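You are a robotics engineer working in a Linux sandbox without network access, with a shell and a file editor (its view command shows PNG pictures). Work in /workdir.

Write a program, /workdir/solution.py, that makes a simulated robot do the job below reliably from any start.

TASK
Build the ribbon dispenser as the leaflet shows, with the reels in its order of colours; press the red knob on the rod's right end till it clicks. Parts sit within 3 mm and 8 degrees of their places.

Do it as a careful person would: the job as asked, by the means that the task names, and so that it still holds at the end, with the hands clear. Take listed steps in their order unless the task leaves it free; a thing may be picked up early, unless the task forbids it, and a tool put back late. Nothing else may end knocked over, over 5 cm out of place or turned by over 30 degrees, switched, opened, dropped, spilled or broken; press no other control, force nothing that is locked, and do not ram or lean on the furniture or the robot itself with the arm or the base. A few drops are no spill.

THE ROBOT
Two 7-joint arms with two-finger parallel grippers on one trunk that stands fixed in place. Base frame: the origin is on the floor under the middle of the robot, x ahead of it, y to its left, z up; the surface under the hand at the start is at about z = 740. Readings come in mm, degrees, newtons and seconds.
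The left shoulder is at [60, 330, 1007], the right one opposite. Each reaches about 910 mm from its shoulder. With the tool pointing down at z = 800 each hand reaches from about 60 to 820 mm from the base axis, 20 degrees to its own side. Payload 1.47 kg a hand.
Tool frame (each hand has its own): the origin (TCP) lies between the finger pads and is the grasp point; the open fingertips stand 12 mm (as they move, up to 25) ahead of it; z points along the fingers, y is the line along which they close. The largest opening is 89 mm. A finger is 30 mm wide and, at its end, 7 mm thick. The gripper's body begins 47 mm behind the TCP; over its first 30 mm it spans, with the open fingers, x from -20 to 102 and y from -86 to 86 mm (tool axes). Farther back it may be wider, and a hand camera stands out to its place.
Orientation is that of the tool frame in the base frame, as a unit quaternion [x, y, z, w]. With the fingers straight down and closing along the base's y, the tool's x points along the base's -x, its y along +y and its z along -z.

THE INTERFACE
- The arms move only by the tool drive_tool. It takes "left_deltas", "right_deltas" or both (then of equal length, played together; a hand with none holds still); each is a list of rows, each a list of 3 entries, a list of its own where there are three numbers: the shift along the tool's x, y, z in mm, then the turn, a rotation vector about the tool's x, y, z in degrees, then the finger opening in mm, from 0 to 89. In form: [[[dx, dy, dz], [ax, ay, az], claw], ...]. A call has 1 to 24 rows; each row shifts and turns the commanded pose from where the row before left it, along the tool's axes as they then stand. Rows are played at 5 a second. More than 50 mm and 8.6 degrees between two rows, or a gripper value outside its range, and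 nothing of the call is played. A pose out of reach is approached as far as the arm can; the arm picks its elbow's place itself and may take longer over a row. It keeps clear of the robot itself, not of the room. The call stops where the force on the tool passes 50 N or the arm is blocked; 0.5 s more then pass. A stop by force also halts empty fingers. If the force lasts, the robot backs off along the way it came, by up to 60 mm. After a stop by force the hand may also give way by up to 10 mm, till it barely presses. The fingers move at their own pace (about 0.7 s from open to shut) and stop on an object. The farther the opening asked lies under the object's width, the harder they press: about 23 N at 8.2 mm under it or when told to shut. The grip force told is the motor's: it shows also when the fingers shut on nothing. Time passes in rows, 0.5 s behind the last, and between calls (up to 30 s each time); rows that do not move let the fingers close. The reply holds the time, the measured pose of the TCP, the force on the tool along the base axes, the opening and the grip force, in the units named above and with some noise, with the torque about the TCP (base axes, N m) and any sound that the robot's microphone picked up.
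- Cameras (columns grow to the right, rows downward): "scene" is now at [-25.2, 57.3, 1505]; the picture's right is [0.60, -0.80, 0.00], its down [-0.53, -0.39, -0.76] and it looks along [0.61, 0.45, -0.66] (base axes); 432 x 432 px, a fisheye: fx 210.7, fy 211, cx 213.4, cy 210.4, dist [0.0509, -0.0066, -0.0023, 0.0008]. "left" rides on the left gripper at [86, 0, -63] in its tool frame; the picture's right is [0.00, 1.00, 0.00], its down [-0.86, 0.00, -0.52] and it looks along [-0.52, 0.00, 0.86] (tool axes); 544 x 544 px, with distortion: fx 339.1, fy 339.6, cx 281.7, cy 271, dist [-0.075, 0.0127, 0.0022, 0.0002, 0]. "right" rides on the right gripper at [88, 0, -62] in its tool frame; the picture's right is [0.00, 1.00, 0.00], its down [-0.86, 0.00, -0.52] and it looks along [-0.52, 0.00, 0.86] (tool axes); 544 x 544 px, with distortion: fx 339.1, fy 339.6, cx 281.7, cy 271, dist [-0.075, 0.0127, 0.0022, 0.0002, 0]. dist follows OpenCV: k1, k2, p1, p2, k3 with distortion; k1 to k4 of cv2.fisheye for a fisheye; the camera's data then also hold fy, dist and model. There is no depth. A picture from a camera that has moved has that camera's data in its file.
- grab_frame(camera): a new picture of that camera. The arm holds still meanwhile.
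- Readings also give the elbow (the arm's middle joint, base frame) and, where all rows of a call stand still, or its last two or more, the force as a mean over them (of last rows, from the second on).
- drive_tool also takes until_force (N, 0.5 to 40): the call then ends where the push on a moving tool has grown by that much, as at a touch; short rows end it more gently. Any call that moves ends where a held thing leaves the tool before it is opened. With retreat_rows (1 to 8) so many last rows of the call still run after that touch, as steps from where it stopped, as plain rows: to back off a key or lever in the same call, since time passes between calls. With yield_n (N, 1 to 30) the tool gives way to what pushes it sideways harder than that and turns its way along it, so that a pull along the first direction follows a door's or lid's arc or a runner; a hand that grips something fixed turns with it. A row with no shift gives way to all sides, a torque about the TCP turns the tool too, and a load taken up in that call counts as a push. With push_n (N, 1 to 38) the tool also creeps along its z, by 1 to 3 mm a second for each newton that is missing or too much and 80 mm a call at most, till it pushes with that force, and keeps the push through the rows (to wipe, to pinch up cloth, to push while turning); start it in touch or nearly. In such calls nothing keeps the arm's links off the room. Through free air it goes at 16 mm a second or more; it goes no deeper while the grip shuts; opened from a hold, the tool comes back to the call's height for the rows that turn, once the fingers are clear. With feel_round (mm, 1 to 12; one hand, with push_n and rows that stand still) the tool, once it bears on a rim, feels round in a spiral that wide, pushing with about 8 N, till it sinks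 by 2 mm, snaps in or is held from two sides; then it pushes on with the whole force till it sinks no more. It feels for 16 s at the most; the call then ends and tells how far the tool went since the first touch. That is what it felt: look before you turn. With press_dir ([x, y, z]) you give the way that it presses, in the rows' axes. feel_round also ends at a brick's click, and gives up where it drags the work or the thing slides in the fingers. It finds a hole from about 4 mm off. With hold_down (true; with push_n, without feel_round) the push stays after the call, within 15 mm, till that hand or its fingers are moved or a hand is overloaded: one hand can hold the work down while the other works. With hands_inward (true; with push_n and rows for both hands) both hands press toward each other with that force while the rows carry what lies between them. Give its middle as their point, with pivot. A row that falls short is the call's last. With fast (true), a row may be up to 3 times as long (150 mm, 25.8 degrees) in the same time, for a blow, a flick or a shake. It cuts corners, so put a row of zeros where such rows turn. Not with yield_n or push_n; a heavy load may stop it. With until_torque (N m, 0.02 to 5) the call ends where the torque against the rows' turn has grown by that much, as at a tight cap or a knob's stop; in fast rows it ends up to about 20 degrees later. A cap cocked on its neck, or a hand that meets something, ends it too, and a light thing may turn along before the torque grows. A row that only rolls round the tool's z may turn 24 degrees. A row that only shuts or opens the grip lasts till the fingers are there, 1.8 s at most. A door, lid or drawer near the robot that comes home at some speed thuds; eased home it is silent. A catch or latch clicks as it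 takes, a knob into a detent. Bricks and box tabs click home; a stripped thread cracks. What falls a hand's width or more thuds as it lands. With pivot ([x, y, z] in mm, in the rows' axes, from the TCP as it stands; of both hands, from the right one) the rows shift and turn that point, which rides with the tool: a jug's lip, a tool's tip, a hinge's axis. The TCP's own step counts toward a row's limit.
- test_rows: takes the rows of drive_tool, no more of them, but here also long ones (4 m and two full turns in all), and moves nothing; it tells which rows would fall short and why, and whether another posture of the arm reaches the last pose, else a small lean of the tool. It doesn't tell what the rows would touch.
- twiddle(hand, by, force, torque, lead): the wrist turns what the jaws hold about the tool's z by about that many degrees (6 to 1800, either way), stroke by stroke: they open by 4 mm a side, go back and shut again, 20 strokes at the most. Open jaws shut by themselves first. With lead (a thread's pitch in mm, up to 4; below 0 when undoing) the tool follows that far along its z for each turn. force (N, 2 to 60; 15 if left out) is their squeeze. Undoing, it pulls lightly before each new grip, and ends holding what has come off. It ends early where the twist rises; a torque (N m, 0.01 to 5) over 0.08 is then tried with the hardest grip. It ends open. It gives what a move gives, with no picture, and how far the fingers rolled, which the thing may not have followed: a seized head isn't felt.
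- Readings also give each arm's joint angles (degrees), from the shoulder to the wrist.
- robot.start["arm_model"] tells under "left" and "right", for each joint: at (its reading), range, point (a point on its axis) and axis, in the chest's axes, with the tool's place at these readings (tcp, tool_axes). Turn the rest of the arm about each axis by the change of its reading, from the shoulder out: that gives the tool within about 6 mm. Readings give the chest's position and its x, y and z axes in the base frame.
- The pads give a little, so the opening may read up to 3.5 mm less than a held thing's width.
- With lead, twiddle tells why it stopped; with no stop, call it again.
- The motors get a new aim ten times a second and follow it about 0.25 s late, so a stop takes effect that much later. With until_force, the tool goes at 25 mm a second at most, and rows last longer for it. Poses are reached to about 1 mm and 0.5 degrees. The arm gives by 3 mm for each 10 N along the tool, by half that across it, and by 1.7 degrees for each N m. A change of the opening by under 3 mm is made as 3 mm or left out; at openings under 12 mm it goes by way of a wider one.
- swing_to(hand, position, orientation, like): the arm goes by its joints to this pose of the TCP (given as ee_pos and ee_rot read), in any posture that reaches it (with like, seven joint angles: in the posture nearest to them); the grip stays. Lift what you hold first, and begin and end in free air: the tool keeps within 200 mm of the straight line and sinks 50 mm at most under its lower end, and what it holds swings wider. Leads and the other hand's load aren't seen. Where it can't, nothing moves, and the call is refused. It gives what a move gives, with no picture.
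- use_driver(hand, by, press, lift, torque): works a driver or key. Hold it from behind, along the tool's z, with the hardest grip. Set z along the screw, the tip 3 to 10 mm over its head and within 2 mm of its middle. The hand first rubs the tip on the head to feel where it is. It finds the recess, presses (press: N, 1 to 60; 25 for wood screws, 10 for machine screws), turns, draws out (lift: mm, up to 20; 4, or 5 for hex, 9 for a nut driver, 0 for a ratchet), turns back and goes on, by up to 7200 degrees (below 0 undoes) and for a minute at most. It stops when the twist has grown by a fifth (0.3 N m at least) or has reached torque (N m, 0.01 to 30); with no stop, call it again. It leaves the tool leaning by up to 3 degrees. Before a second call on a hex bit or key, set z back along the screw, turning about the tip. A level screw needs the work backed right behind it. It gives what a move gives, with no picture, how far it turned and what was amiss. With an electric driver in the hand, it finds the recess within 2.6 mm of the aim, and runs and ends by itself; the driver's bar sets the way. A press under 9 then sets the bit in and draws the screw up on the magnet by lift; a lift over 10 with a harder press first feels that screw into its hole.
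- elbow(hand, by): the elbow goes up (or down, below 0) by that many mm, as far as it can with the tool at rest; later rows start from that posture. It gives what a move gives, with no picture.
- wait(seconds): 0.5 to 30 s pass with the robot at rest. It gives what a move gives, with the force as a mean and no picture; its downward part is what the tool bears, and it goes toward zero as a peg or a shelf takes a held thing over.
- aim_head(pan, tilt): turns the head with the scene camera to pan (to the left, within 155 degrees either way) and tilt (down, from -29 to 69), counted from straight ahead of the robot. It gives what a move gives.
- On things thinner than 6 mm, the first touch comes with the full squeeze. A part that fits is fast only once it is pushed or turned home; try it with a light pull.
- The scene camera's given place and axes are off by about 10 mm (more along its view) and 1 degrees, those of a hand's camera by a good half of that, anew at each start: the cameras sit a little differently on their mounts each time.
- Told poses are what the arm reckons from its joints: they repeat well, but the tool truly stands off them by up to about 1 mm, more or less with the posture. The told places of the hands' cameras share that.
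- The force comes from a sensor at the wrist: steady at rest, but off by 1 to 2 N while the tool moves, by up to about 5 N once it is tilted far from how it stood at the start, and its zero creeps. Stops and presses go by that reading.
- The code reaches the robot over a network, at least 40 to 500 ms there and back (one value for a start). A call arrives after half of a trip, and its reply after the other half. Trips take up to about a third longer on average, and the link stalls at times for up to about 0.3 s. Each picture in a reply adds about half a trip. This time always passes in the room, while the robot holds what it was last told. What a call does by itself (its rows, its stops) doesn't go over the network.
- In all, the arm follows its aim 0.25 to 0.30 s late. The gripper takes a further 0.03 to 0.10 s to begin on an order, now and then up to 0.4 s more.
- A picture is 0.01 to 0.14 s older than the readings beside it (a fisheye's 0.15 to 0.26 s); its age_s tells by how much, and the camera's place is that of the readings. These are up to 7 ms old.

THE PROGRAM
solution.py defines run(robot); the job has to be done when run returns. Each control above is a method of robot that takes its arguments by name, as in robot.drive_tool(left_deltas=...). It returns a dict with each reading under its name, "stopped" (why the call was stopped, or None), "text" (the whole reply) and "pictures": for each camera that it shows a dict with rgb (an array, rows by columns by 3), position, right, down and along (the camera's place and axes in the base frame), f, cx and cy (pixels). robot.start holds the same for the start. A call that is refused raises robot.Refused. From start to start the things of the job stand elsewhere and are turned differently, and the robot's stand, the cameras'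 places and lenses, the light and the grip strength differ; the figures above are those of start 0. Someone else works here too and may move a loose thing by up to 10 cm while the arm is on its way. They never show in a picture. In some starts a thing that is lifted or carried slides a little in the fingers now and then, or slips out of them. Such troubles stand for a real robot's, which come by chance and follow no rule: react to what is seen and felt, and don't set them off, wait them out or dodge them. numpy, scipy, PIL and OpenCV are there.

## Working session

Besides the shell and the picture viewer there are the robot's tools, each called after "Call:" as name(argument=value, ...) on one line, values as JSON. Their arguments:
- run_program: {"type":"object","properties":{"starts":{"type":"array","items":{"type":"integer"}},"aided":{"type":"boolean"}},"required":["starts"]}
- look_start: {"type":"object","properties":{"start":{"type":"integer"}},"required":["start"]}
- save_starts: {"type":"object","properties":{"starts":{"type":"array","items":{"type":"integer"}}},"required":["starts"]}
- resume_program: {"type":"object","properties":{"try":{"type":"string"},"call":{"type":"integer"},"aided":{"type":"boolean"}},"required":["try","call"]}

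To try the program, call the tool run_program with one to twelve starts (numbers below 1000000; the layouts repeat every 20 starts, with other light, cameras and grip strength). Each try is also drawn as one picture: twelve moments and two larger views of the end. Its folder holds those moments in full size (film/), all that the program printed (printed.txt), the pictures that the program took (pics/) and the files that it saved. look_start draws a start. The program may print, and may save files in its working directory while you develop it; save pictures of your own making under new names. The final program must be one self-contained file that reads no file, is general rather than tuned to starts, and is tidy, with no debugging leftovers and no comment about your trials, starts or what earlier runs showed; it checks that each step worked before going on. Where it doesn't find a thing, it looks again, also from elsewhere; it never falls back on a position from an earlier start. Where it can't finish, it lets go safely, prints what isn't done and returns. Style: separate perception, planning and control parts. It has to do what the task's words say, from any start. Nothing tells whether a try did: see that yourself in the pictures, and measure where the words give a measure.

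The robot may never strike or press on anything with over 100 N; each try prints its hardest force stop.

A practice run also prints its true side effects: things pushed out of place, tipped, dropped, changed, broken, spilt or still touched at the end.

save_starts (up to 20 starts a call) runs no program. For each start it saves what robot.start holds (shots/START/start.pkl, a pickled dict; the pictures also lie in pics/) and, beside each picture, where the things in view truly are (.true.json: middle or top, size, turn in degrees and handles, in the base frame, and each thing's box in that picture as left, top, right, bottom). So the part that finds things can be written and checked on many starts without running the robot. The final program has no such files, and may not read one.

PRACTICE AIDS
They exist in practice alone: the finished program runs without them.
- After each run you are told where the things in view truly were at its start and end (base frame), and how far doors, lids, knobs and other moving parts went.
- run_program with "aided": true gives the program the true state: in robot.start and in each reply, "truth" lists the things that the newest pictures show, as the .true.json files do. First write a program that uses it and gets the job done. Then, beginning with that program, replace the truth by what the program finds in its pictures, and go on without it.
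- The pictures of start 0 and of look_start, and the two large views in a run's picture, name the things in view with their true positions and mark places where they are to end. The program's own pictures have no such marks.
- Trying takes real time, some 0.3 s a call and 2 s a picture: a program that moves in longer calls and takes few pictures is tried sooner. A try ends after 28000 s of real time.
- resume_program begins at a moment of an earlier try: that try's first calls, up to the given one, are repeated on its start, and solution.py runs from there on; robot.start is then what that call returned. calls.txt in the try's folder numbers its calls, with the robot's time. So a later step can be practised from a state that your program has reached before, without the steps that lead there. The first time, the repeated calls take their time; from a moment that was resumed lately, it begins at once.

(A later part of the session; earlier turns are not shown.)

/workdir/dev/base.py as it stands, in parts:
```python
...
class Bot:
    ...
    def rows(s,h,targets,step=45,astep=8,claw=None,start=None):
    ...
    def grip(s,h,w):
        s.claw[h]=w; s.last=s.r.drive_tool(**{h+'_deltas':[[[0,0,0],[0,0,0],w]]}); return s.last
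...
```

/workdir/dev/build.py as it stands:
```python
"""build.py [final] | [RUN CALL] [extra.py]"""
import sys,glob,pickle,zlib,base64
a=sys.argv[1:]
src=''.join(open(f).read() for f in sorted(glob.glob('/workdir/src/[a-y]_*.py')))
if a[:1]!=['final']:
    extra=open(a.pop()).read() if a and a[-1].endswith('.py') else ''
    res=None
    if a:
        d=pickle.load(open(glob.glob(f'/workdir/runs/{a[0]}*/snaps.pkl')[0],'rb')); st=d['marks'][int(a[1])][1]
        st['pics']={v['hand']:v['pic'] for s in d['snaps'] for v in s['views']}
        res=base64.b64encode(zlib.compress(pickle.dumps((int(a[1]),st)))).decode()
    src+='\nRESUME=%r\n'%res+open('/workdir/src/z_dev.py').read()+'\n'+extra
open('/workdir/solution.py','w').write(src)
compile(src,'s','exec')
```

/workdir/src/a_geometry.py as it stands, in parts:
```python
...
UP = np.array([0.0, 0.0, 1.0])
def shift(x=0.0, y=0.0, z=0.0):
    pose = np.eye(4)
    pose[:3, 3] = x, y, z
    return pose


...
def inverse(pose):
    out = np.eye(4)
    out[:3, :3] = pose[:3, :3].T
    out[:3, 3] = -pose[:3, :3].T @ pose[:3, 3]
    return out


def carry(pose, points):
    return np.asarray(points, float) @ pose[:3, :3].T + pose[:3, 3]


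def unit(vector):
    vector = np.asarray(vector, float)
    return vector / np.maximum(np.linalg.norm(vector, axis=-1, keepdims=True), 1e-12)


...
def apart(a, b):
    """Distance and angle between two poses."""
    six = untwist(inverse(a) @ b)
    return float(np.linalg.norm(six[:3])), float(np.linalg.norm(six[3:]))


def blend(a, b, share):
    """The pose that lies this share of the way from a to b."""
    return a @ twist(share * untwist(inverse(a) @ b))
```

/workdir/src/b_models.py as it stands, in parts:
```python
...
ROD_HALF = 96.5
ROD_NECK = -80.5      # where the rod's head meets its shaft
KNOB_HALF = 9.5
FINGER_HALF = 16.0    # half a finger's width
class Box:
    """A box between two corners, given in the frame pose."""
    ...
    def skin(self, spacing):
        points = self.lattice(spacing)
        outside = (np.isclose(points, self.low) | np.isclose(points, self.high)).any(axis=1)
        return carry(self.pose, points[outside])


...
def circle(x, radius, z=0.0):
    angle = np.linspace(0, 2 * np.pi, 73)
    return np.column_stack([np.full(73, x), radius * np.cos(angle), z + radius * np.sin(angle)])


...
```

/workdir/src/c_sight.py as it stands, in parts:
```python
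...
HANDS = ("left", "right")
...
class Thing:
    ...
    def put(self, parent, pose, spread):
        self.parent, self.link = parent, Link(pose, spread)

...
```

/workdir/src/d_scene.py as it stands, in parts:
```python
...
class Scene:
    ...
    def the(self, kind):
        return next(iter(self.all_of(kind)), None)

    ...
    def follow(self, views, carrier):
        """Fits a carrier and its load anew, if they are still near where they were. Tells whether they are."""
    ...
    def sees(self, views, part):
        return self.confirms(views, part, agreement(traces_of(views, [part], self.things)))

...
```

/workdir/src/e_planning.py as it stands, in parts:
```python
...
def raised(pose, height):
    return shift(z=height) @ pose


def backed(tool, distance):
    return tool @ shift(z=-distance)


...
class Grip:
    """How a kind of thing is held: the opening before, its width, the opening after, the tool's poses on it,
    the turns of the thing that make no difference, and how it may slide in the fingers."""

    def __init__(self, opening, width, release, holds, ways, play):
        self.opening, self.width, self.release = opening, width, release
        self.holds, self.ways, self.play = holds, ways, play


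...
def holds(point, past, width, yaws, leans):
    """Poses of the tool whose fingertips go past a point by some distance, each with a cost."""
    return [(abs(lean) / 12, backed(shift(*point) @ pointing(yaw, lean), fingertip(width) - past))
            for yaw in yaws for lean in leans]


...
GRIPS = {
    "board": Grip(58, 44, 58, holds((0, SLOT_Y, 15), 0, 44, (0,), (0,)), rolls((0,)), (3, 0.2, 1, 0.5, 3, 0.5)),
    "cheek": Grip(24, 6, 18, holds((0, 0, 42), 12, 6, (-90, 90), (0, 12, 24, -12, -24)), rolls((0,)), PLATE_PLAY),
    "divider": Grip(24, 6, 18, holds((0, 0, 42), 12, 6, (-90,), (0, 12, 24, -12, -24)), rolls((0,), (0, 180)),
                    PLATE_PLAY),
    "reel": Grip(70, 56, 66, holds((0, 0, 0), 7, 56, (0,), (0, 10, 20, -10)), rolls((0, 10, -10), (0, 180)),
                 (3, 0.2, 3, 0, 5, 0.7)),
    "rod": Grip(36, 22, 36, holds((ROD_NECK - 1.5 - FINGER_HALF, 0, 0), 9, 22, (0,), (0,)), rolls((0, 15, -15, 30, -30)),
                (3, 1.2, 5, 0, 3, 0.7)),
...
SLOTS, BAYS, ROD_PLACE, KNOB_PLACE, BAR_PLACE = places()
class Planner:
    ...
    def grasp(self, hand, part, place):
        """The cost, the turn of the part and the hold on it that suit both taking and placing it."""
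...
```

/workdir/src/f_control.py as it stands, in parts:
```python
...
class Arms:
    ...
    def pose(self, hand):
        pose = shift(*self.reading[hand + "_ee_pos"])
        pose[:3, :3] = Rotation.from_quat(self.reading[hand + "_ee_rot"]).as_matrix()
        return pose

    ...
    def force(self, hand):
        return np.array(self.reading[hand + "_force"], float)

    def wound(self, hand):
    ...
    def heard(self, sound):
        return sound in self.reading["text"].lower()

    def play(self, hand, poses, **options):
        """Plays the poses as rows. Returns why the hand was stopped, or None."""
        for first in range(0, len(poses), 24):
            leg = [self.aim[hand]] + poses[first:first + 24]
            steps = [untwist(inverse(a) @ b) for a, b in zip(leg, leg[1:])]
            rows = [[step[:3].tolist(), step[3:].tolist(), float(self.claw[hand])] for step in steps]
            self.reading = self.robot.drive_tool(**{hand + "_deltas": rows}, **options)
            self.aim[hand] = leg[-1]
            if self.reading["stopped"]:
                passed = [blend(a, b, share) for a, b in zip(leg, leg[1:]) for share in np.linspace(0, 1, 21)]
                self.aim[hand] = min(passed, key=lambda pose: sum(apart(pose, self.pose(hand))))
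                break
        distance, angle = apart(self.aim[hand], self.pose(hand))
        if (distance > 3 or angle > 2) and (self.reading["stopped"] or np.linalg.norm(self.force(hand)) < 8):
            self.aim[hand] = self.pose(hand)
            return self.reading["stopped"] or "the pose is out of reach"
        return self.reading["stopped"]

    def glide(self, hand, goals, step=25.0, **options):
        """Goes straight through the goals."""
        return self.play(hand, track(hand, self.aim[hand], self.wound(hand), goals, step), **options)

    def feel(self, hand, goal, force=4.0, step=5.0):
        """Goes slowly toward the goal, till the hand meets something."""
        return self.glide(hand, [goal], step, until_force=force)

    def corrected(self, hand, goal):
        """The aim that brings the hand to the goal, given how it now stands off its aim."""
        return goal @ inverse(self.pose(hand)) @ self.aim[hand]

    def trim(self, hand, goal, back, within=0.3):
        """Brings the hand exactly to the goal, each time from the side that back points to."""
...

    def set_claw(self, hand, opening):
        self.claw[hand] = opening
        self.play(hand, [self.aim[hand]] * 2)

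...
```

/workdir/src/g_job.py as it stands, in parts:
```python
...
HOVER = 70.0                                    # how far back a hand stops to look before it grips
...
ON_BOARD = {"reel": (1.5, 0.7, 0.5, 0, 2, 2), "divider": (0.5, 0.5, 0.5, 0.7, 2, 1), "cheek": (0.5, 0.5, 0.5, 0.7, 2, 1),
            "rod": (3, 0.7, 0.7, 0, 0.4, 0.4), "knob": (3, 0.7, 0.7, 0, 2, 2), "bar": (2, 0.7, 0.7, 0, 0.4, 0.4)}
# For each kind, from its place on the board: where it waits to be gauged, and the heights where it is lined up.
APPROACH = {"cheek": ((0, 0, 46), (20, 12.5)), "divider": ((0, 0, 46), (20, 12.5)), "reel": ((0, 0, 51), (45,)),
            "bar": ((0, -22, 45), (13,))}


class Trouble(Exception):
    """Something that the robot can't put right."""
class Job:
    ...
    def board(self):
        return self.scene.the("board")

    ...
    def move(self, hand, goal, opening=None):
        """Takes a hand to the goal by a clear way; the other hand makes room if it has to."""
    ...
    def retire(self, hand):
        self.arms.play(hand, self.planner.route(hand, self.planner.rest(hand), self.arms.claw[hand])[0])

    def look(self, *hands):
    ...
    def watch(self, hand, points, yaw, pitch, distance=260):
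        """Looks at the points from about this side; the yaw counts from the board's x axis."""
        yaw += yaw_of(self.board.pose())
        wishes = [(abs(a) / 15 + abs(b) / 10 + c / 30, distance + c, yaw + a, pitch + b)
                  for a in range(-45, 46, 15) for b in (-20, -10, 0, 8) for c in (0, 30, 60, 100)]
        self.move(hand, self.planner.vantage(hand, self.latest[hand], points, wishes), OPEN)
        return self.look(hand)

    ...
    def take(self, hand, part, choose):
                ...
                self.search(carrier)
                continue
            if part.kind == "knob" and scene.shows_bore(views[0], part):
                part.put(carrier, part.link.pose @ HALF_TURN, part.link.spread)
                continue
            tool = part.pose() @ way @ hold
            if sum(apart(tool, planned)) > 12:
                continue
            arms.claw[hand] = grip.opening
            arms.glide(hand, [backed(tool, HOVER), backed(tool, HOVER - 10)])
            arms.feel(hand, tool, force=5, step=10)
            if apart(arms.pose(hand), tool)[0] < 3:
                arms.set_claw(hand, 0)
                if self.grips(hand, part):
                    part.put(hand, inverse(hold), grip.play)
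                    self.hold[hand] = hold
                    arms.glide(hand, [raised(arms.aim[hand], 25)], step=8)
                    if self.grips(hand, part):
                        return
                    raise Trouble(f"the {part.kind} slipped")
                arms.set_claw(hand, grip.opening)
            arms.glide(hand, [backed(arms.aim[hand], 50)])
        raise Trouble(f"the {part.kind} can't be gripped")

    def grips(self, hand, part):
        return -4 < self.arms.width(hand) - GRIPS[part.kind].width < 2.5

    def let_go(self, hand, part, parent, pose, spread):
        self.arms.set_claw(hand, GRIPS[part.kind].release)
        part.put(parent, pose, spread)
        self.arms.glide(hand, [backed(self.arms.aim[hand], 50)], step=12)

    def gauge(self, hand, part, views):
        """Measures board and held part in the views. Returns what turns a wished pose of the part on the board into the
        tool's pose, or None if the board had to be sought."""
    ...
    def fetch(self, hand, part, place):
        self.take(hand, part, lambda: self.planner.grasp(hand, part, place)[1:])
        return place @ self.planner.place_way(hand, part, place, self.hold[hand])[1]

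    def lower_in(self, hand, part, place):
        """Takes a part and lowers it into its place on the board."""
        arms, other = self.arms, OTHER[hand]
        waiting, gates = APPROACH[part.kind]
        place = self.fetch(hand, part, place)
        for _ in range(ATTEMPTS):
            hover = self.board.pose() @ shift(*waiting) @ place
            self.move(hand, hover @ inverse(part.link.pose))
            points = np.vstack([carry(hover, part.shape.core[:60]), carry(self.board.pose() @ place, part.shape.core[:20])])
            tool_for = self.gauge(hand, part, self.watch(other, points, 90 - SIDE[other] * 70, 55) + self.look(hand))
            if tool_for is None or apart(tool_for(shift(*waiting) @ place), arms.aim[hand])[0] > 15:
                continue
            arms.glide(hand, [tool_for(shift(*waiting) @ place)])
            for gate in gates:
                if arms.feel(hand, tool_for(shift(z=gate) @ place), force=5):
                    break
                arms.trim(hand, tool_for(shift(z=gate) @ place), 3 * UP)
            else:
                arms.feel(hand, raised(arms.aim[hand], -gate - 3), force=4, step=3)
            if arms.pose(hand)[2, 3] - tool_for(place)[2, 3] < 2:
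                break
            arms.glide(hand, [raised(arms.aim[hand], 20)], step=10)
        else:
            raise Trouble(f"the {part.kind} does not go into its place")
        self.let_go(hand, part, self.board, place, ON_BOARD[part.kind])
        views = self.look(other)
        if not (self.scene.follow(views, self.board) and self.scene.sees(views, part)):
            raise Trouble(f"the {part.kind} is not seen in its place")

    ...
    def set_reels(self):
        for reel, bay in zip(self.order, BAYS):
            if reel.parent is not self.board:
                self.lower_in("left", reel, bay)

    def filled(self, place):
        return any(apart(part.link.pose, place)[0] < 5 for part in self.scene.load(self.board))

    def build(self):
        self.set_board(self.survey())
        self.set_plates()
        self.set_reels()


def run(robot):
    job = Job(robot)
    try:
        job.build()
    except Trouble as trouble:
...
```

```bash
cd /workdir && cut -c1-230 runs/009_start0/log.txt
```

```text
[2 11]   l 48  p [ 461.2  217.4 1078.9] e [-0.1 -0.1  0.1  0.  -0.1  0.2] F [-0.2  0.  -0.1] w 88.7 
[4 13]   r 5  p [ 460.  -117.3 1078.6] e [-0.1 -0.4 -0.2 -0.1 -0.2 -0.1] F [-0.1  0.   0.1] w 88.7 
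[6 14]   l 5  p [ 549.8  225.1 1057.2] e [-0.1 -0.   0.6 -0.   0.1  0.1] F [ 0.1 -0.1  0. ] w 88.7 
[8 16]   r 6  p [ 565.1  -59.9 1021.3] e [-0.2  0.1 -0.7  0.   0.2 -0. ] F [ 0.2 -0.2 -0.2] w 88.7 
[10 19]   l 9  p [ 503.   474.8 1067.5] e [-0.4 -0.2  0.4  0.2 -0.1  0. ] F [-0.1 -0.2 -0.4] w 88.7 
[12 22]   r 13  p [ 445.4 -248.5  945.8] e [-0.5  0.3  0.3 -0.2  0.1  0.2] F [ 0.  -0.1 -0.1] w 88.7 
[14 25]   l 8  p [439.7 312.5 973.9] e [-0.4 -0.4 -0.5 -0.1  0.   0. ] F [-0.1  0.3  0.1] w 88.7 
[16 27]   r 9  p [434.1  27.1 964.4] e [-0.4 -0.1 -0.4 -0.1  0.  -0.1] F [ 0.  -0.2 -0.3] w 88.7 
[18 29]   r 8  p [ 434.6 -187.1  974.4] e [-0.3  0.2 -0.   0.2  0.2 -0. ] F [-0.1 -0.1 -0.1] w 88.7 
[20 32]   l 9  p [448.1  77.2 921.7] e [ 0.  -0.4 -0.4 -0.2 -0.1 -0.1] F [ 0.2 -0.1 -0.2] w 88.7 
[21 32] find board True [458.3 187.  740. ] yaw 71.4
[21 32] find reel holder True [472.7 356.4 740. ] yaw 176.5
[21 32] find plate holder True [407.3 -78.3 740. ] yaw 175.2
[21 32] find rod holder True [276.6 131.9 740. ] yaw -86.9
[21 32] == set_board real 43 cpu 17
[21 32] site [457.8 166.9 740.9] yaw -82.0
[22 54]   l 8  p [447.7 189.6 848. ] e [ 0.4 -0.8 -0.4  0.2 -0.1  0. ] F [ 0.3 -0.2 -0.2] w 88.7 
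[23 54] follow [23] board True [458.2 186.2 740.9] yaw 71.4 moved [-0.48 -0.65 -0.03] agree 0.95 slack [ 0.    0.    0.17 -0.    0.05 -0.  ]
[23 54] sees [23] board True [-0.48 -0.65  0.    0.   -0.   -0.03] agree 0.95
[24 55]   l 4  p [448.1 189.5 838.4] e [ 0.3 -0.3 -0.   0.2 -0.1 -0. ] F [ 0.2  0.1 -0.1] w 58.0 
[25 59]   l 7 {'until_force': 5} p [447.8 189.3 778.1] e [-0.  -0.5 -0.3  0.2 -0.1 -0. ] F [-0.1  0.  -0.3] w 58.0 
[26 60]   l 2  p [448.1 189.8 778.4] e [ 0.3  0.  -0.   0.2 -0.1 -0. ] F [0.  0.2 0.1] w 43.9 
[27 62]   l 5  p [448.4 189.9 803.1] e [ 0.6  0.1 -0.3  0.2 -0.1 -0. ] F [ 0.1  0.1 -1.7] w 43.9 
[29 69]   l 28  p [468.8 168.3 797.9] e [ 0.1 -0.1 -0.5 -0.2 -0.2 -0.2] F [-0.3  0.4 -1.7] w 43.9 
[30 71]   l 7 {'until_force': 4} p [469.  168.  778.3] e [ 0.3 -0.4  3.9  0.  -0.2 -0.1] F [ 0.4  0.  -0.7] w 43.9 STOP stopped in row 7 (left hand): the force on the tool changed by as much
[31 72]   l 2  p [469.  168.  778.3] e [ 0.3 -0.4  0.1  0.  -0.2 -0.1] F [0.1 0.  0.1] w 57.6 
[32 74]   l 6  p [469.3 168.9 828.3] e [ 0.6  0.5  0.1  0.  -0.2 -0.1] F [-0.2  0.  -0.1] w 57.6 
[33 75]   l 4  p [468.7 168.9 878.5] e [ 0.   0.5  0.1  0.  -0.2 -0.1] F [ 0.   0.  -0.2] w 88.4 
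[34 75] follow [34] board True [457.6 166.4 740.9] yaw -81.9 moved [ 0.5  -0.19  0.08] agree 0.90 slack [ 0.    0.    0.07  0.03 -0.03 -0.  ]
[34 75] == lower_in cheek real 77 cpu 21
[34 75] grasp right cheek cost 0.0 way [0. 0. 0.] hold [  0.   0. -90.]
[35 78]   r 11  p [351.4 -73.6 868.7] e [-1.6 -0.2 -0.   0.2 -0.2 -0.2] F [ 0.  -0.3 -0.3] w 88.7 
[36 78] follow [36] plate holder True [410.2 -77.8 740.9] yaw 175.2 moved [ 0.19 -0.89  0.09] agree 0.81 slack [ 0.    0.    0.05  0.05 -0.03 -0.  ]
[36 78] sees [36] cheek True [-0.3  -0.03  0.01  0.01 -0.75 -0.29] agree 0.84
[37 80]   r 4  p [350.8 -72.7 858.8] e [-1.4  0.2  0.1  0.2 -0.1 -0. ] F [ 0.  -0.2 -0.2] w 23.6 
[38 83]   r 7 {'until_force': 5} p [351.5 -72.9 799. ] e [-1.5  0.1  0.3  0.3  0.  -0. ] F [-0.1 -0.2 -0.1] w 23.6 
[39 85]   r 2  p [351.5 -72.9 799. ] e [-1.5  0.1  0.3  0.3  0.  -0. ] F [ 0.1 -0.1 -0.1] w 5.9 
[40 86]   r 5  p [352.  -72.6 823.9] e [-1.   0.4  0.2  0.3  0.  -0. ] F [ 0.2  0.1 -0.4] w 5.9 
[40 86] route right short inf
[41 89]   l 9  p [369.2 420.3 980. ] e [-0.8  0.3 -0.9  0.4 -0.  -0.2] F [-0.1 -0.1 -0.1] w 88.4 
[42 93]   r 16  p [478.   91.2 843.4] e [-1.4 -0.  -1.3 -0.1 -0.2 -0.3] F [ 0.  -0.1 -0.4] w 5.9 
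[43 96]   l 10  p [451.6 196.5 926.3] e [ 0.9  0.3  0.  -0.2 -0.2 -0.2] F [-0.1  0.1 -0.2] w 88.4 
[45 96] follow [44, 45] board True [457.8 167.4 740.9] yaw -82.0 moved [-0.97  0.34 -0.04] agree 0.92 slack [ 0.2  -0.06 -0.17  0.    0.02 -0.06] [ 0.08  0.24  0.35 -0.09 -0.02  0.06]
[45 96] gauge [44, 45] cheek True [-0.09  0.77  0.77  0.74 -0.04  0.17] agree 0.81 0.72
[46 97]   r 2  p [478.4  92.5 843.6] e [-1.   0.2 -0.6 -0.1 -0.2  0. ] F [-0.1 -0.1 -0.4] w 5.9 
[47 99]   r 7 {'until_force': 5} p [477.6  92.2 817.5] e [-1.8 -0.1 -0.7 -0.1 -0.3  0. ] F [ 0.2 -0.4 -0.2] w 5.9 
[48 101]   r 4  p [479.1  92.  818.8] e [-2.1 -0.4 -0.1  0.1 -0.2  0.1] F [-0.2 -0.4  0. ] w 5.9 
[49 102]   r 4  p [479.7  92.4 817.4] e [-1.8 -0.3 -0.8 -0.  -0.4  0.1] F [ 0.3 -0.4 -0.1] w 5.9 
[50 103]   r 4  p [479.6  92.4 818.7] e [-1.6 -0.2 -0.3  0.1 -0.2  0.1] F [ 0.1 -0.2 -0.1] w 5.9 
[51 105]   r 3 {'until_force': 5} p [477.7  92.5 810.5] e [-1.7  0.2 -0.2 -0.1 -0.2  0. ] F [ 0.1 -0.2  0. ] w 5.9 
[52 106]   r 4  p [479.2  92.1 810.4] e [-1.9  0.  -0.5 -0.1 -0.4  0.1] F [-0.1 -0.1 -0.1] w 5.9 
[53 108]   r 7 {'until_force': 4} p [479.   91.8 798.8] e [-2.1 -0.3  3.4 -0.1 -0.4  0.1] F [ 0.4 -0.1  0.6] w 5.9 STOP stopped in row 6 (right hand): the force on the tool changed by as muc
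[54 109]   r 2  p [479.1  91.8 798.8] e [-2.  -0.3 -0.  -0.1 -0.4  0.1] F [ 0.2 -0.3  0.1] w 18.0 
[55 111]   r 6  p [479.6  92.  849.2] e [-1.8  0.   0.4 -0.1 -0.4  0.1] F [-0.3 -0.6 -0.2] w 18.0 
[56 111] follow [56] board True [457.5 167.  740.9] yaw -82.1 moved [ 0.33 -0.43 -0.18] agree 0.86 slack [-0.    0.   -0.    0.02 -0.03 -0.01]
[56 111] sees [56] cheek True [ 0.01  0.13  0.08  0.01  0.68 -0.22] agree 0.69
[56 111] == lower_in cheek real 125 cpu 23
[56 111] grasp right cheek cost 1.0 way [0. 0. 0.] hold [  9.   9. -90.]
[57 115]   r 14  p [ 466.3 -100.1  867.2] e [-2.2  0.2  0.2  0.4 -0.1  0. ] F [-0.1 -0.3  0. ] w 88.7 
[58 115] follow [58] plate holder True [409.1 -78.3 740.9] yaw 175.1 moved [ 1.04  0.58 -0.12] agree 0.75 slack [-0.06  0.01  0.3  -0.03  0.   -0.01]
[58 115] sees [58] cheek True [ 0.34  0.08  0.01 -0.1   0.03 -0.31] agree 0.68
[59 116]   r 4  p [462.3 -97.1 857.5] e [-2.1  0.7  0.4  0.4 -0.1 -0.1] F [0.1 0.  0.2] w 23.6 
[60 120]   r 7 {'until_force': 5} p [463.7 -85.1 798.8] e [-1.8  0.3  0.4  0.4  0.1  0.1] F [0. 0. 0.] w 23.6 
[61 121]   r 2  p [463.6 -85.2 798.7] e [-1.9  0.2  0.3  0.4  0.1  0.1] F [ 0.  -0.1  0. ] w 5.9 
[62 123]   r 5  p [463.5 -85.2 823.7] e [-2.   0.2  0.3  0.3 -0.1  0.1] F [ 0.  -0.3 -0.3] w 5.9 
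[62 123] route right short inf
[63 125]   l 9  p [368.3 420.  980.1] e [-1.7  0.  -0.8  0.  -0.3 -0.5] F [-0.2 -0.1 -0.2] w 88.4 
[64 129]   r 16  p [452.8 245.4 844.6] e [-2.5  0.4  0.2  0.1 -0.1  0. ] F [-0.2 -0.3 -0.4] w 5.9 
[65 132]   l 9  p [394.6 354.7 909.1] e [-0.5 -0.5 -0.8 -0.3 -0.1 -0.6] F [-0.1  0.1  0.2] w 88.4 
[67 132] follow [66, 67] board True [456.6 167.3 740.9] yaw -82.2 moved [-0.44 -0.83 -0.01] agree 0.79 slack [ 0.19 -0.12  0.11  0.05 -0.04 -0.03] [ 0.11  0.06  0.22  0.02 -0.02  0.02]
[67 132] gauge [66, 67] cheek True [-0.11  0.66  0.33  0.14 -0.24  0.17] agree 0.69 0.71
[68 134]   r 2  p [451.5 245.4 844.6] e [-2.7  0.4  0.5 -0.1  0.1 -0.2] F [ 0.2 -0.2 -0.4] w 5.9 
[69 136]   r 7 {'until_force': 5} p [451.9 245.4 818.6] e [-2.3  0.4  0.5 -0.1  0.1 -0.2] F [ 0.1 -0.3 -0.2] w 5.9 
[70 137]   r 4  p [454.4 244.9 818. ] e [-2.   0.4  0.4  0.  -0.5 -0.3] F [-0.1 -0.2 -0.2] w 5.9 
[71 138]   r 4  p [454.3 244.9 818.1] e [-1.9  0.3  0.4 -0.1 -0.4  0.1] F [-0.1 -0.4 -0.4] w 5.9 
[72 140]   r 4  p [454.2 245.  818.2] e [-1.9  0.3  0.5 -0.2 -0.3 -0.1] F [ 0.1 -0.3 -0.1] w 5.9 
[73 141]   r 3 {'until_force': 5} p [451.4 245.6 811.3] e [-2.8  0.6  0.7 -0.1 -0.  -0.2] F [ 0.2 -0.2 -0.1] w 5.9 
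[74 142]   r 4  p [454.9 245.  810.7] e [-2.   0.7  0.8 -0.1  0.1 -0.3] F [ 0.2 -0.3 -0.2] w 5.9 
[75 144]   r 4  p [453.4 245.1 810.6] e [-2.8  0.8  0.8  0.2 -0.1  0.1] F [ 0.  -0.2 -0.2] w 5.9 STOP the pose is out of reach
[76 145]   r 7 {'until_force': 4} p [453.7 245.2 807.7] e [ 0.3  0.1 12.6 -0.1  0.2 -0. ] F [ 0.8 -0.3  0. ] w 5.9 STOP stopped in row 3 (right hand): the force on the tool changed by as muc
[77 146]   r 3  p [453.8 244.8 827.5] e [ 0.4 -0.3 -0.3 -0.2 -0.4 -0.1] F [ 0.2 -0.2 -0.3] w 5.9 
[78 148]   r 3  p [454.9 245.1 844.1] e [ 0.6  0.2  0.2 -0.2 -0.2 -0.3] F [-0.2 -0.2 -0.4] w 5.9 
[79 149]   l 3  p [394.2 355.7 909.4] e [-0.1  0.2 -0.5 -0.4 -0.1 -0.6] F [-0.3  0.3  0.3] w 88.4 
[81 149] follow [80, 81] board True [456.9 167.2 740.9] yaw -82.0 moved [0.11 0.34 0.13] agree 0.81 slack [ 0.26 -0.2   0.08  0.07 -0.   -0.03] [ 0.23  0.1   0.13  0.   -0.01  0.01]
[81 149] gauge [80, 81] cheek True [-0.18  0.77  0.95  0.22 -0.38  0.29] agree 0.69 0.64
[82 151]   r 2  p [454.9 245.1 844. ] e [ 0.4  0.3  0.2 -0.3 -0.3 -0.2] F [-0.1 -0.2 -0.5] w 5.9 
[83 153]   r 7 {'until_force': 5} p [454.8 245.1 818.1] e [ 0.3  0.3  0.3 -0.3 -0.3 -0.2] F [ 0.  -0.3  0. ] w 5.9 
[84 154]   r 4  p [454.4 244.4 817.8] e [ 0.3 -0.1  0.4 -0.3 -0.2 -0.4] F [ 0.  -0.3  0.1] w 5.9 
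[85 156]   r 4  p [454.4 244.6 817.9] e [ 0.2 -0.4  0.5  0.  -0.3 -0. ] F [-0.1  0.  -0.4] w 5.9 
[86 157]   r 4  p [454.9 245.3 818.3] e [ 0.6  0.1  1.1 -0.1 -0.1 -0.3] F [-0.1 -0.2 -0.2] w 5.9 
[87 158]   r 4  p [454.  244.5 817.3] e [ 0.2 -0.2  0.6 -0.1 -0.  -0.5] F [ 0.1 -0.1 -0.3] w 5.9 
[88 160]   r 3 {'until_force': 5} p [454.2 244.8 810.9] e [-0.3 -0.   0.6 -0.1  0.1 -0.2] F [-0.1  0.  -0.2] w 5.9 
[89 162]   r 7 {'until_force': 4} p [454.6 245.2 798.4] e [ 0.1  0.4  3.6 -0.3 -0.2 -0.1] F [-0.2  0.1 -0.2] w 5.9 STOP stopped in row 7 (right hand): the force on the tool changed by as muc
[90 163]   r 2  p [454.7 245.1 798.4] e [ 0.2  0.3  0.  -0.3 -0.2 -0.1] F [-0.3 -0.1 -0.4] w 18.0 
[91 164]   r 6  p [444.2 243.6 847.5] e [-0.1  0.4  0.2 -0.3 -0.2 -0.1] F [-0.1 -0.1 -0.5] w 18.0 
[92 164] follow [92] board True [457.3 167.1 740.9] yaw -82.0 moved [0.17 0.39 0.01] agree 0.66 slack [ 0.06 -0.    0.1   0.03 -0.01 -0.02]
[92 164] sees [92] cheek True [-0.05  0.17  0.1  -0.11  0.4  -0.23] agree 0.75
[92 164] == lower_in divider real 207 cpu 25
[92 164] grasp right divider cost 0.3 way [  0.   0. 180.] hold [  0.   0. -90.]
[93 168]   r 14  p [311.5 -69.5 871. ] e [ 1.2  0.3  2.3  0.1 -0.3 -0.1] F [-0.2 -0.3 -0.6] w 88.7 
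[94 168] follow [94] plate holder True [406.4 -77.1 740.9] yaw 174.9 moved [ 2.78 -0.93 -0.15] agree 0.71 slack [-0.    0.    0.01  0.02 -0.03 -0.  ]
[94 168] sees [94] divider True [ 0.4  -0.07  0.01  0.03  1.35  1.31] agree 0.67
[95 170]   r 4  p [310.7 -67.9 861.3] e [ 0.9  0.5  2.7  0.3 -0.5 -0.1] F [-0.2 -0.3 -0.1] w 23.6 
[96 173]   r 7 {'until_force': 5} p [312.2 -68.8 801. ] e [ 1.  -0.3  2.3  0.2 -0.4 -0.1] F [-0.3 -0.1  0.1] w 23.6 
[97 175]   r 2  p [311.9 -68.9 801. ] e [ 0.7 -0.4  2.3  0.4 -0.4 -0.1] F [-1.1 -0.4  0.2] w 5.9 
[98 176]   r 5  p [311.6 -68.1 826.1] e [ 0.4  0.4  2.4  0.4 -0.3 -0.1] F [-0.1 -0.4 -1.7] w 5.9 
[99 180]   r 16  p [475.4 127.2 853.7] e [ 0.7  4.6  9.  -0.3  0.3 -0.2] F [-1.7  0.3 10. ] w 5.9 
[100 182]   l 6  p [414.9 233.6 909.8] e [ 0.9  0.6 -0.6 -0.3 -0.1 -0.5] F [0.1 0.3 0.1] w 88.4 
[102 182] follow [101, 102] board True [457.1 167.1 740.9] yaw -81.9 moved [-0.03 -0.26  0.11] agree 0.66 slack [ 0.03  0.1  -0.2   0.02 -0.06 -0.06] [-0.05  0.16  0.47 -0.07  0.04  0.02]
[102 182] gauge [101, 102] divider True [-0.02 -0.03  7.09 -0.6  -0.28 -0.1 ] agree 0.52 0.75
[103 184]   r 2  p [475.8 128.3 852.4] e [ 1.9  5.8 14.9 -0.1  0.5  0. ] F [-2.   0.8 16. ] w 6.5 
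[104 185]   r 7 {'until_force': 5} p [476.9 129.8 854.3] e [ 3.   7.3 42.8 -0.4  1.1  0. ] F [-1.3 -2.4  3.7] w 5.9 STOP stopped in row 3 (right hand): the force on the tool changed by as muc
[105 186]   r 3  p [476.7 129.2 871. ] e [-0.2 -0.6 -3.3  0.5 -0.3 -0.2] F [-0.6 -0.3 -1.6] w 5.9 STOP the pose is out of reach
[106 188]   r 3  p [476.5 125.2 848.1] e [ 2.6  2.9 11.1 -0.4  0.6  0.1] F [ 0.8  0.5 12.7] w 6.8 
[107 190]   l 3  p [414.9 233.7 909.9] e [ 1.3  0.8 -0.5 -0.2 -0.1 -0.4] F [-0.1  0.1 -0.2] w 88.4 
[109 190] follow [108, 109] board True [457.2 167.1 740.9] yaw -81.9 moved [ 0.08  0.08 -0.04] agree 0.66 slack [ 0.06  0.11 -0.22  0.   -0.06 -0.04] [-0.05  0.19  0.23 -0.03 -0.03  0.01]
[109 190] gauge [108, 109] divider True [-0.04 -1.06  8.39 -2.51 -0.05 -0.04] agree 0.46 0.35
[110 191]   r 2  p [474.7 126.4 846.9] e [ 1.1  4.  10.7 -0.5  0.5  0.1] F [-1.4  0.7 12.6] w 7.2 
[111 193]   r 7 {'until_force': 5} p [475.  132.5 842.1] e [ 1.4 10.1 31.9 -0.6  1.   0. ] F [-3.1 -0.8 11.3] w 7.9 STOP stopped in row 7 (right hand): the force on the tool changed by as muc
[112 194]   r 3  p [475.2 130.1 853.8] e [ 0.2 -2.4 -8.3  0.4 -0.1 -0.1] F [-0.1 -0.2  1.9] w 5.9 STOP the pose is out of reach
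[113 195]   r 3  p [475.8 124.9 844.4] e [ 2.2  2.7  8.4 -0.3  0.6 -0.2] F [ 1.6  2.5 11.9] w 6.5 
[114 197]   l 3  p [414.6 233.7 910. ] e [ 0.9  0.8 -0.4 -0.3 -0.1 -0.4] F [-0.3  0.4 -0.3] w 88.4 
[116 197] follow [115, 116] board True [457.4 166.7 740.9] yaw -82.1 moved [ 0.35  0.13 -0.1 ] agree 0.51 slack [ 0.04  0.05 -0.13  0.01 -0.06  0.01] [-0.03  0.12  0.41 -0.06 -0.01 -0.02]
[116 197] gauge [115, 116] divider True [ 0.05 -1.46 11.23 -3.27 -0.2  -0.32] agree 0.57 0.60
[117 199]   r 2  p [474.4 126.  842.9] e [ 0.8  3.9  9.5 -0.5  0.4 -0.2] F [-0.7  1.7 13.8] w 6.8 
[118 200]   r 7 {'until_force': 5} p [474.7 130.3 839.7] e [ 1.1  8.2 32.3 -1.1  0.6 -0.1] F [-2.7 -0.6 12.6] w 7.2 STOP stopped in row 6 (right hand): the force on the tool changed by as muc
[119 202]   r 3  p [475.3 128.3 851. ] e [ 0.6 -2.  -8.7  0.5 -0.2 -0.2] F [-0.4  0.4  1.6] w 5.9 STOP the pose is out of reach
[120 203]   r 3  p [475.4 124.5 842. ] e [ 1.8  2.6  9.   0.   0.9 -0.2] F [ 0.6  3.  11. ] w 5.9 
[121 204]   l 3  p [414.6 233.6 910. ] e [ 0.5  1.  -0.4 -0.3 -0.1 -0.5] F [-0.1  0.4 -0.4] w 88.4 
[123 204] follow [122, 123] board True [457.5 166.2 740.9] yaw -82.0 moved [0.51 0.05 0.03] agree 0.67 slack [ 0.05 -0.03 -0.32  0.02 -0.05 -0.04] [ 0.09  0.19  0.3  -0.04 -0.03  0.03]
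[123 204] gauge [122, 123] divider True [-0.   -1.99 14.3  -4.3  -0.47 -0.3 ] agree 0.54 0.77
[124 206]   r 2  p [474.6 125.1 840.9] e [ 0.9  3.7 10.6 -0.4  0.6 -0.2] F [-1.5  1.9 13.4] w 6.5 
[125 208]   r 7 {'until_force': 5} p [475.5 128.3 839.3] e [ 1.8  6.9 35.  -1.1  0.9 -0.2] F [-2.2  0.   9.8] w 5.9 STOP stopped in row 5 (right hand): the force on the tool changed by as muc
[126 209]   r 3  p [474.9 126.8 852.9] e [-0.6 -1.5 -6.4  0.6 -0.1 -0.2] F [0.1 0.1 0.3] w 5.9 STOP the pose is out of reach
[127 210]   r 3  p [476.1 125.1 839.6] e [ 2.3  3.9  9.6 -0.2  0.7  0.1] F [ 0.1  1.9 10.8] w 5.9 
[128 212]   l 3  p [414.6 233.7 910. ] e [ 0.5  1.6 -0.4 -0.3 -0.1 -0.5] F [0.2 0.4 0. ] w 88.4 
[130 212] follow [129, 130] board True [457.9 166.  740.9] yaw -82.0 moved [ 0.32  0.33 -0.02] agree 0.66 slack [ 0.13  0.06 -0.32 -0.01 -0.06 -0.05] [ 0.    0.29  0.4  -0.07  0.01  0.04]
[130 212] gauge [129, 130] divider True [-0.02 -2.12 16.47 -4.18 -0.6  -0.33] agree 0.50 0.80
[131 213]   r 2  p [476.  125.3 839.1] e [ 1.7  4.1 11.  -0.5  0.7  0.2] F [-1.1  1.4 12.2] w 6.5 
[132 214]   r 7 {'until_force': 5} p [476.3 127.2 841.6] e [ 2.   6.  39.5 -0.9  0.7  0.3] F [-1.2  0.5  5.2] w 5.9 STOP stopped in row 3 (right hand): the force on the tool changed by as muc
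[133 216]   r 3  p [476.1 126.  856. ] e [-0.2 -1.2 -5.6  0.4 -0.2 -0.1] F [-0.1  0.  -1.8] w 5.9 STOP the pose is out of reach
[133 216] end real 294 cpu 31
```

View /workdir/runs/009_start0/film.png

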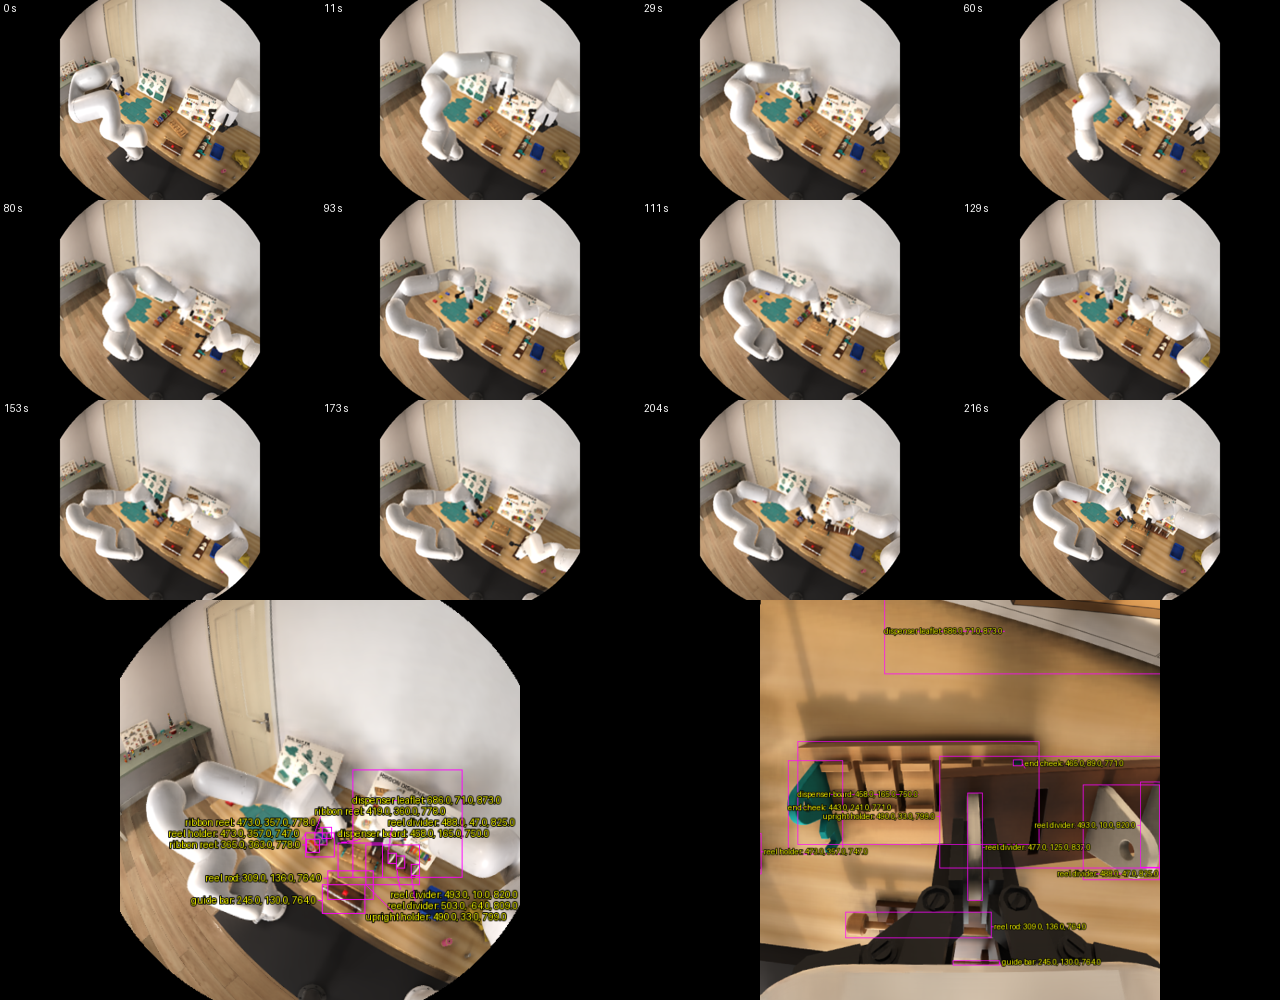

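```bash
cd /workdir; ls -ld --time-style=full-iso runs/00[789]*/calls.txt | awk '{print $7,$9}'; ls -l --time-style=full-iso runs/007_start{0,1,2,3}/l0.pkl | awk '{print $7,$9}'; nproc; ps aux --sort=-%cpu | head -5 | cut -c1-150
```

```text
00:00:00.000000000 runs/007_start0/calls.txt
00:00:00.000000000 runs/007_start1/calls.txt
00:00:00.000000000 runs/007_start2/calls.txt
00:00:00.000000000 runs/007_start3/calls.txt
00:00:00.000000000 runs/007_start4/calls.txt
00:00:00.000000000 runs/007_start5/calls.txt
00:00:00.000000000 runs/007_start6/calls.txt
00:00:00.000000000 runs/007_start7/calls.txt
00:00:00.000000000 runs/007_start8/calls.txt
00:00:00.000000000 runs/007_start9/calls.txt
00:00:00.000000000 runs/008_start10/calls.txt
00:00:00.000000000 runs/008_start11/calls.txt
00:00:00.000000000 runs/008_start12/calls.txt
00:00:00.000000000 runs/008_start13/calls.txt
00:00:00.000000000 runs/008_start14/calls.txt
00:00:00.000000000 runs/008_start15/calls.txt
00:00:00.000000000 runs/008_start16/calls.txt
00:00:00.000000000 runs/008_start17/calls.txt
00:00:00.000000000 runs/008_start18/calls.txt
00:00:00.000000000 runs/008_start19/calls.txt
00:00:00.000000000 runs/009_start0/calls.txt
22:08:47.209951500 runs/007_start0/l0.pkl
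22:09:03.602483056 runs/007_start1/l0.pkl
22:08:43.577211016 runs/007_start2/l0.pkl
22:08:42.987915948 runs/007_start3/l0.pkl
2
USER       PID %CPU %MEM    VSZ   RSS TTY      STAT START   TIME COMMAND
root         1  0.2  0.3  65084 13060 ?        S<Ll 21:30   0:12 /process_api --firecracker-init --addr 0.0.0.0:2024 --max-ws-buffer-size 32768 --bloc
root      1610  0.1  0.0      0     0 ?        I    22:08   0:05 [kdamond.0]
root       444  0.0  0.0   5540  1072 ?        Sl   21:30   0:00 line_io_tools/binary_backend --uid 1000 --gid 1000 --startup-timeout 60 --env {"AWS_C
```

```bash
cd /workdir && ls -l --time-style=full-iso runs/00[78]_start*/{l0,r3}.pkl | awk '{print substr($7,1,8),$9}' | sort | head -40
```

```text
22:08:42 runs/007_start3/l0.pkl
22:08:43 runs/007_start2/l0.pkl
22:08:43 runs/007_start4/l0.pkl
22:08:47 runs/007_start0/l0.pkl
22:08:51 runs/007_start4/r3.pkl
22:08:52 runs/007_start2/r3.pkl
22:08:54 runs/007_start3/r3.pkl
22:08:56 runs/007_start0/r3.pkl
22:09:02 runs/007_start8/l0.pkl
22:09:03 runs/007_start1/l0.pkl
22:09:03 runs/007_start6/l0.pkl
22:09:03 runs/007_start7/l0.pkl
22:09:10 runs/007_start8/r3.pkl
22:09:12 runs/007_start1/r3.pkl
22:09:12 runs/007_start6/r3.pkl
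22:09:12 runs/007_start7/r3.pkl
22:09:20 runs/007_start9/l0.pkl
22:09:21 runs/007_start5/l0.pkl
22:09:29 runs/007_start9/r3.pkl
22:09:30 runs/007_start5/r3.pkl
22:15:48 runs/008_start10/l0.pkl
22:15:48 runs/008_start11/l0.pkl
22:15:48 runs/008_start18/l0.pkl
22:15:49 runs/008_start17/l0.pkl
22:16:00 runs/008_start18/r3.pkl
22:16:01 runs/008_start17/r3.pkl
22:16:03 runs/008_start10/r3.pkl
22:16:03 runs/008_start11/r3.pkl
22:16:13 runs/008_start13/l0.pkl
22:16:14 runs/008_start12/l0.pkl
22:16:16 runs/008_start19/l0.pkl
22:16:19 runs/008_start16/l0.pkl
22:16:24 runs/008_start13/r3.pkl
22:16:25 runs/008_start12/r3.pkl
22:16:27 runs/008_start19/r3.pkl
22:16:30 runs/008_start16/r3.pkl
22:16:37 runs/008_start15/l0.pkl
22:16:38 runs/008_start14/l0.pkl
22:16:47 runs/008_start15/r3.pkl
22:16:50 runs/008_start14/r3.pkl
```

```bash
cd /workdir && python3 - <<'E'
import re
p='src/f_control.py'; s=open(p).read()
s=s.replace('''        return np.array(self.reading[hand + "_force"], float)
''','''        return np.array(self.reading.get(hand + "_mean force", self.reading[hand + "_force"]), float)
''')
a=s.index('        distance, angle = apart(self.aim[hand], self.pose(hand))'); b=s.index('    def glide')
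s=s[:a]+'''        distance, angle = apart(self.aim[hand], self.pose(hand))
        if np.linalg.norm(self.force(hand)) > 7:
            return self.reading["stopped"] or "the hand bears on something"
        if distance > 4 or angle > 2:
            self.aim[hand] = self.pose(hand)
            return self.reading["stopped"] or "the pose is out of reach"
        self.aim[hand] = blend(self.aim[hand], self.pose(hand), 0.7)
        return self.reading["stopped"]

'''+s[b:]
a=s.index('    def corrected'); b=s.index('    def set_claw')
s=s[:a]+'''    def trim(self, hand, goal, back, within=0.35, point=(0, 0, 0)):
        """Lines a point of the tool up with the goal, each time coming from the side that back points to."""
        for _ in range(4):
            miss = carry(goal, point) - carry(self.pose(hand), point)
            if np.linalg.norm(np.cross(miss, unit(back))) < within and apart(goal, self.pose(hand))[1] < within + 0.2:
                return
            if self.play(hand, [shift(*back) @ goal, goal]):
                return

    def wiggle(self, hand, way, steps):
        """Moves by some steps along the way, swaying a little so that nothing that is drawn out stays jammed."""
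        start = self.aim[hand]
        sway = [0.5, 0.5, -0.5, -0.5] * steps
        poses = [shift(*way * (i + 1) / steps) @ start @ shift(sway[i], sway[i]) for i in range(steps)]
        return self.play(hand, poses + [shift(*way) @ start] * 4)

'''+s[b:]
s=s.replace('''        self.play(hand, [self.aim[hand]] * 2)''','''        self.play(hand, [self.aim[hand]] * 3)''')
s=s.replace('''        """Plays the poses as rows. Returns why the hand was stopped, or None."""''','''        """Plays the poses as rows, and lets the readings correct the aim. Returns what was amiss, or None."""''')
open(p,'w').write(s)

p='src/g_job.py'; s=open(p).read()
s=s.replace('''# For each kind, from its place on the board: where it waits to be gauged, and the heights where it is lined up.
APPROACH = {"cheek": ((0, 0, 46), (20, 12.5)), "divider": ((0, 0, 46), (20, 12.5)), "reel": ((0, 0, 51), (45,)),
            "bar": ((0, -22, 45), (13,))}
''','''# From a part's place on the board: where it waits to be gauged, then the heights where it is lined up, and how well.
PLATE_APPROACH = ((0, 0, 46), ((20, 0.9), (12.5, 0.35)))
APPROACH = {"cheek": PLATE_APPROACH, "divider": PLATE_APPROACH, "reel": ((0, 0, 51), ((45, 0.5),)),
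            "bar": ((0, -22, 45), ((13, 0.35),))}
''')
a=s.index('            arms.claw[hand] = grip.opening\n            arms.glide'); b=s.index('    def grips')
s=s[:a]+'''            arms.claw[hand] = grip.opening
            arms.glide(hand, [backed(tool, HOVER - 15)], step=5)
            if not arms.feel(hand, backed(tool, 3), force=5, step=10):
                arms.trim(hand, tool, -3 * tool[:3, 2], within=0.5)
                arms.glide(hand, [tool])
                arms.set_claw(hand, 0)
                if self.grips(hand, part) and self.draw_out(hand, part):
                    part.put(hand, inverse(hold), grip.play)
                    self.hold[hand] = hold
                    return
                arms.set_claw(hand, grip.opening)
            arms.glide(hand, [backed(arms.aim[hand], 50)])
        raise Trouble(f"the {part.kind} can't be gripped")

    def draw_out(self, hand, part):
        """Lifts a gripped thing. If its holder comes along, sets it down again and says so."""
        arms = self.arms
        start, unladen = arms.aim[hand], arms.force(hand)[2]
        for rise, steps in ((8, 6), (14, 6)):
            arms.wiggle(hand, rise * UP, steps)
            if unladen - arms.force(hand)[2] > GRIPS[part.kind].weight + 0.45:
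                arms.glide(hand, [start], step=3)
                return False
        return True

'''+s[b:]
s=s.replace('''            arms.glide(hand, [tool_for(shift(*waiting) @ place)])
            for gate in gates:
''','''            for gate, within in gates:
''').replace("@ place), 3 * UP)","@ place), 3 * UP, within)")
s=s.replace('''    def filled(self''','''    def thread_rod(self):
        """Pushes the rod in from the left, stroke by stroke, while the other hand watches that the board stays."""
        arms, scene, rod = self.arms, self.scene, self.scene.the("rod")
        if rod.parent is self.board:
            return
        place, shaft = self.fetch("left", rod, ROD_PLACE), ROD_HALF - ROD_NECK
        hover = self.board.pose() @ shift(-shaft - 12) @ place
        self.move("left", hover @ inverse(rod.link.pose))
        points = carry(hover, np.linspace(0, 150, 40)[:, None] * [1, 0, 0] + [0, 0, 5])[:28]
        tool_for = self.gauge("left", rod, self.watch("right", points, 100, 60) + self.watch("right", points, 130, 20))
        along = self.board.pose()[:3, 0]
        arms.trim("left", tool_for(shift(-shaft - 3) @ place), -3 * along, 0.5, carry(rod.link.pose, [ROD_HALF, 0, 0]))
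        self.watch("right", carry(self.board.pose(), Box([30, -45, 14], [92, 45, 60]).skin(20)), 160, 45)
        for out in (150, 120, 90, 60, 30, -2):
            arms.feel("left", tool_for(shift(-out) @ place), force=4, step=6)
            scene.follow(self.look("right"), self.board)
        self.let_go("left", rod, self.board, place, ON_BOARD["rod"])
        views = self.look("right")
        scene.follow(views, self.board) and scene.sees(views, rod)

    def press_knob(self):
        """Presses the knob on while the other hand's shut fingers back the rod's head."""
        arms, scene, rod, knob = self.arms, self.scene, self.scene.the("rod"), self.scene.the("knob")
        if knob.parent is self.board:
            return
        place = self.fetch("right", knob, KNOB_PLACE)
        hover = self.board.pose() @ shift(25, 0, 40) @ place
        self.move("right", hover @ inverse(knob.link.pose))
        views = self.watch("left", carry(hover, circle(-KNOB_HALF - 1, 8)[::4]), 20, 55) + self.look("right")
        tool_for = self.gauge("right", knob, views)
        along = self.board.pose()[:3, 0]
        back = self.board.pose() @ ROD_PLACE @ holds((-ROD_HALF - FINGER_HALF, 0, 0), 14, 0, (0,), (0,))[0][1]
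        self.move("left", shift(*-10 * along) @ back, 0)
        arms.feel("left", back, force=2)
        arms.glide("right", [tool_for(shift(25) @ place)])
        arms.trim("right", tool_for(shift(19, 0, -1) @ place), 3 * along)
        for force in (12, 20, 30):
            arms.feel("right", tool_for(shift(-12, 0, -1) @ place), force=force, step=3)
            if arms.heard("click"):
                break
        self.let_go("right", knob, self.board, place, ON_BOARD["knob"])
        arms.glide("left", [shift(*-8 * along) @ arms.aim["left"], shift(*-8 * along) @ raised(arms.aim["left"], 50)])
        views = self.watch("right", carry(self.board.pose(), Box([-92, -45, 14], [105, 45, 60]).skin(20)), 100, 20)
        scene.follow(views, self.board) and scene.sees(views, knob) and scene.sees(views, rod)

    def set_bar(self):
        bar = self.scene.the("bar")
        if bar.parent is not self.board:
            self.lower_in(min(HANDS, key=lambda hand: self.planner.grasp(hand, bar, BAR_PLACE)[0]), bar, BAR_PLACE)

    def filled(self''')
s=s.replace('''        self.set_reels()
''','''        self.set_reels()
        self.thread_rod()
        self.press_knob()
        self.set_bar()
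        for hand in HANDS:
            self.retire(hand)
''')
open(p,'w').write(s)

p='src/e_planning.py'; s=open(p).read()
s=s.replace('''    the turns of the thing that make no difference, and how it may slide in the fingers."""

    def __init__(self, opening, width, release, holds, ways, play):
        self.opening, self.width, self.release = opening, width, release
        self.holds, self.ways, self.play = holds, ways, play''','''    the turns of the thing that make no difference, how it may slide in the fingers, and its weight."""

    def __init__(self, opening, width, release, holds, ways, play, weight=0.2):
        self.opening, self.width, self.release = opening, width, release
        self.holds, self.ways, self.play, self.weight = holds, ways, play, weight''')
s=s.replace("(3, 0.2, 1, 0.5, 3, 0.5)),","(3, 0.2, 1, 0.5, 3, 0.5), 3.0),").replace("(3, 0.2, 3, 0, 5, 0.7)),\n    \"rod\"","(3, 0.2, 3, 0, 5, 0.7), 0.4),\n    \"rod\"")
open(p,'w').write(s)
E
grep -n "0.4),$" src/e_planning.py; python3 dev/build.py
```

```text
123:                 (3, 0.2, 3, 0, 5, 0.7), 0.4),
```

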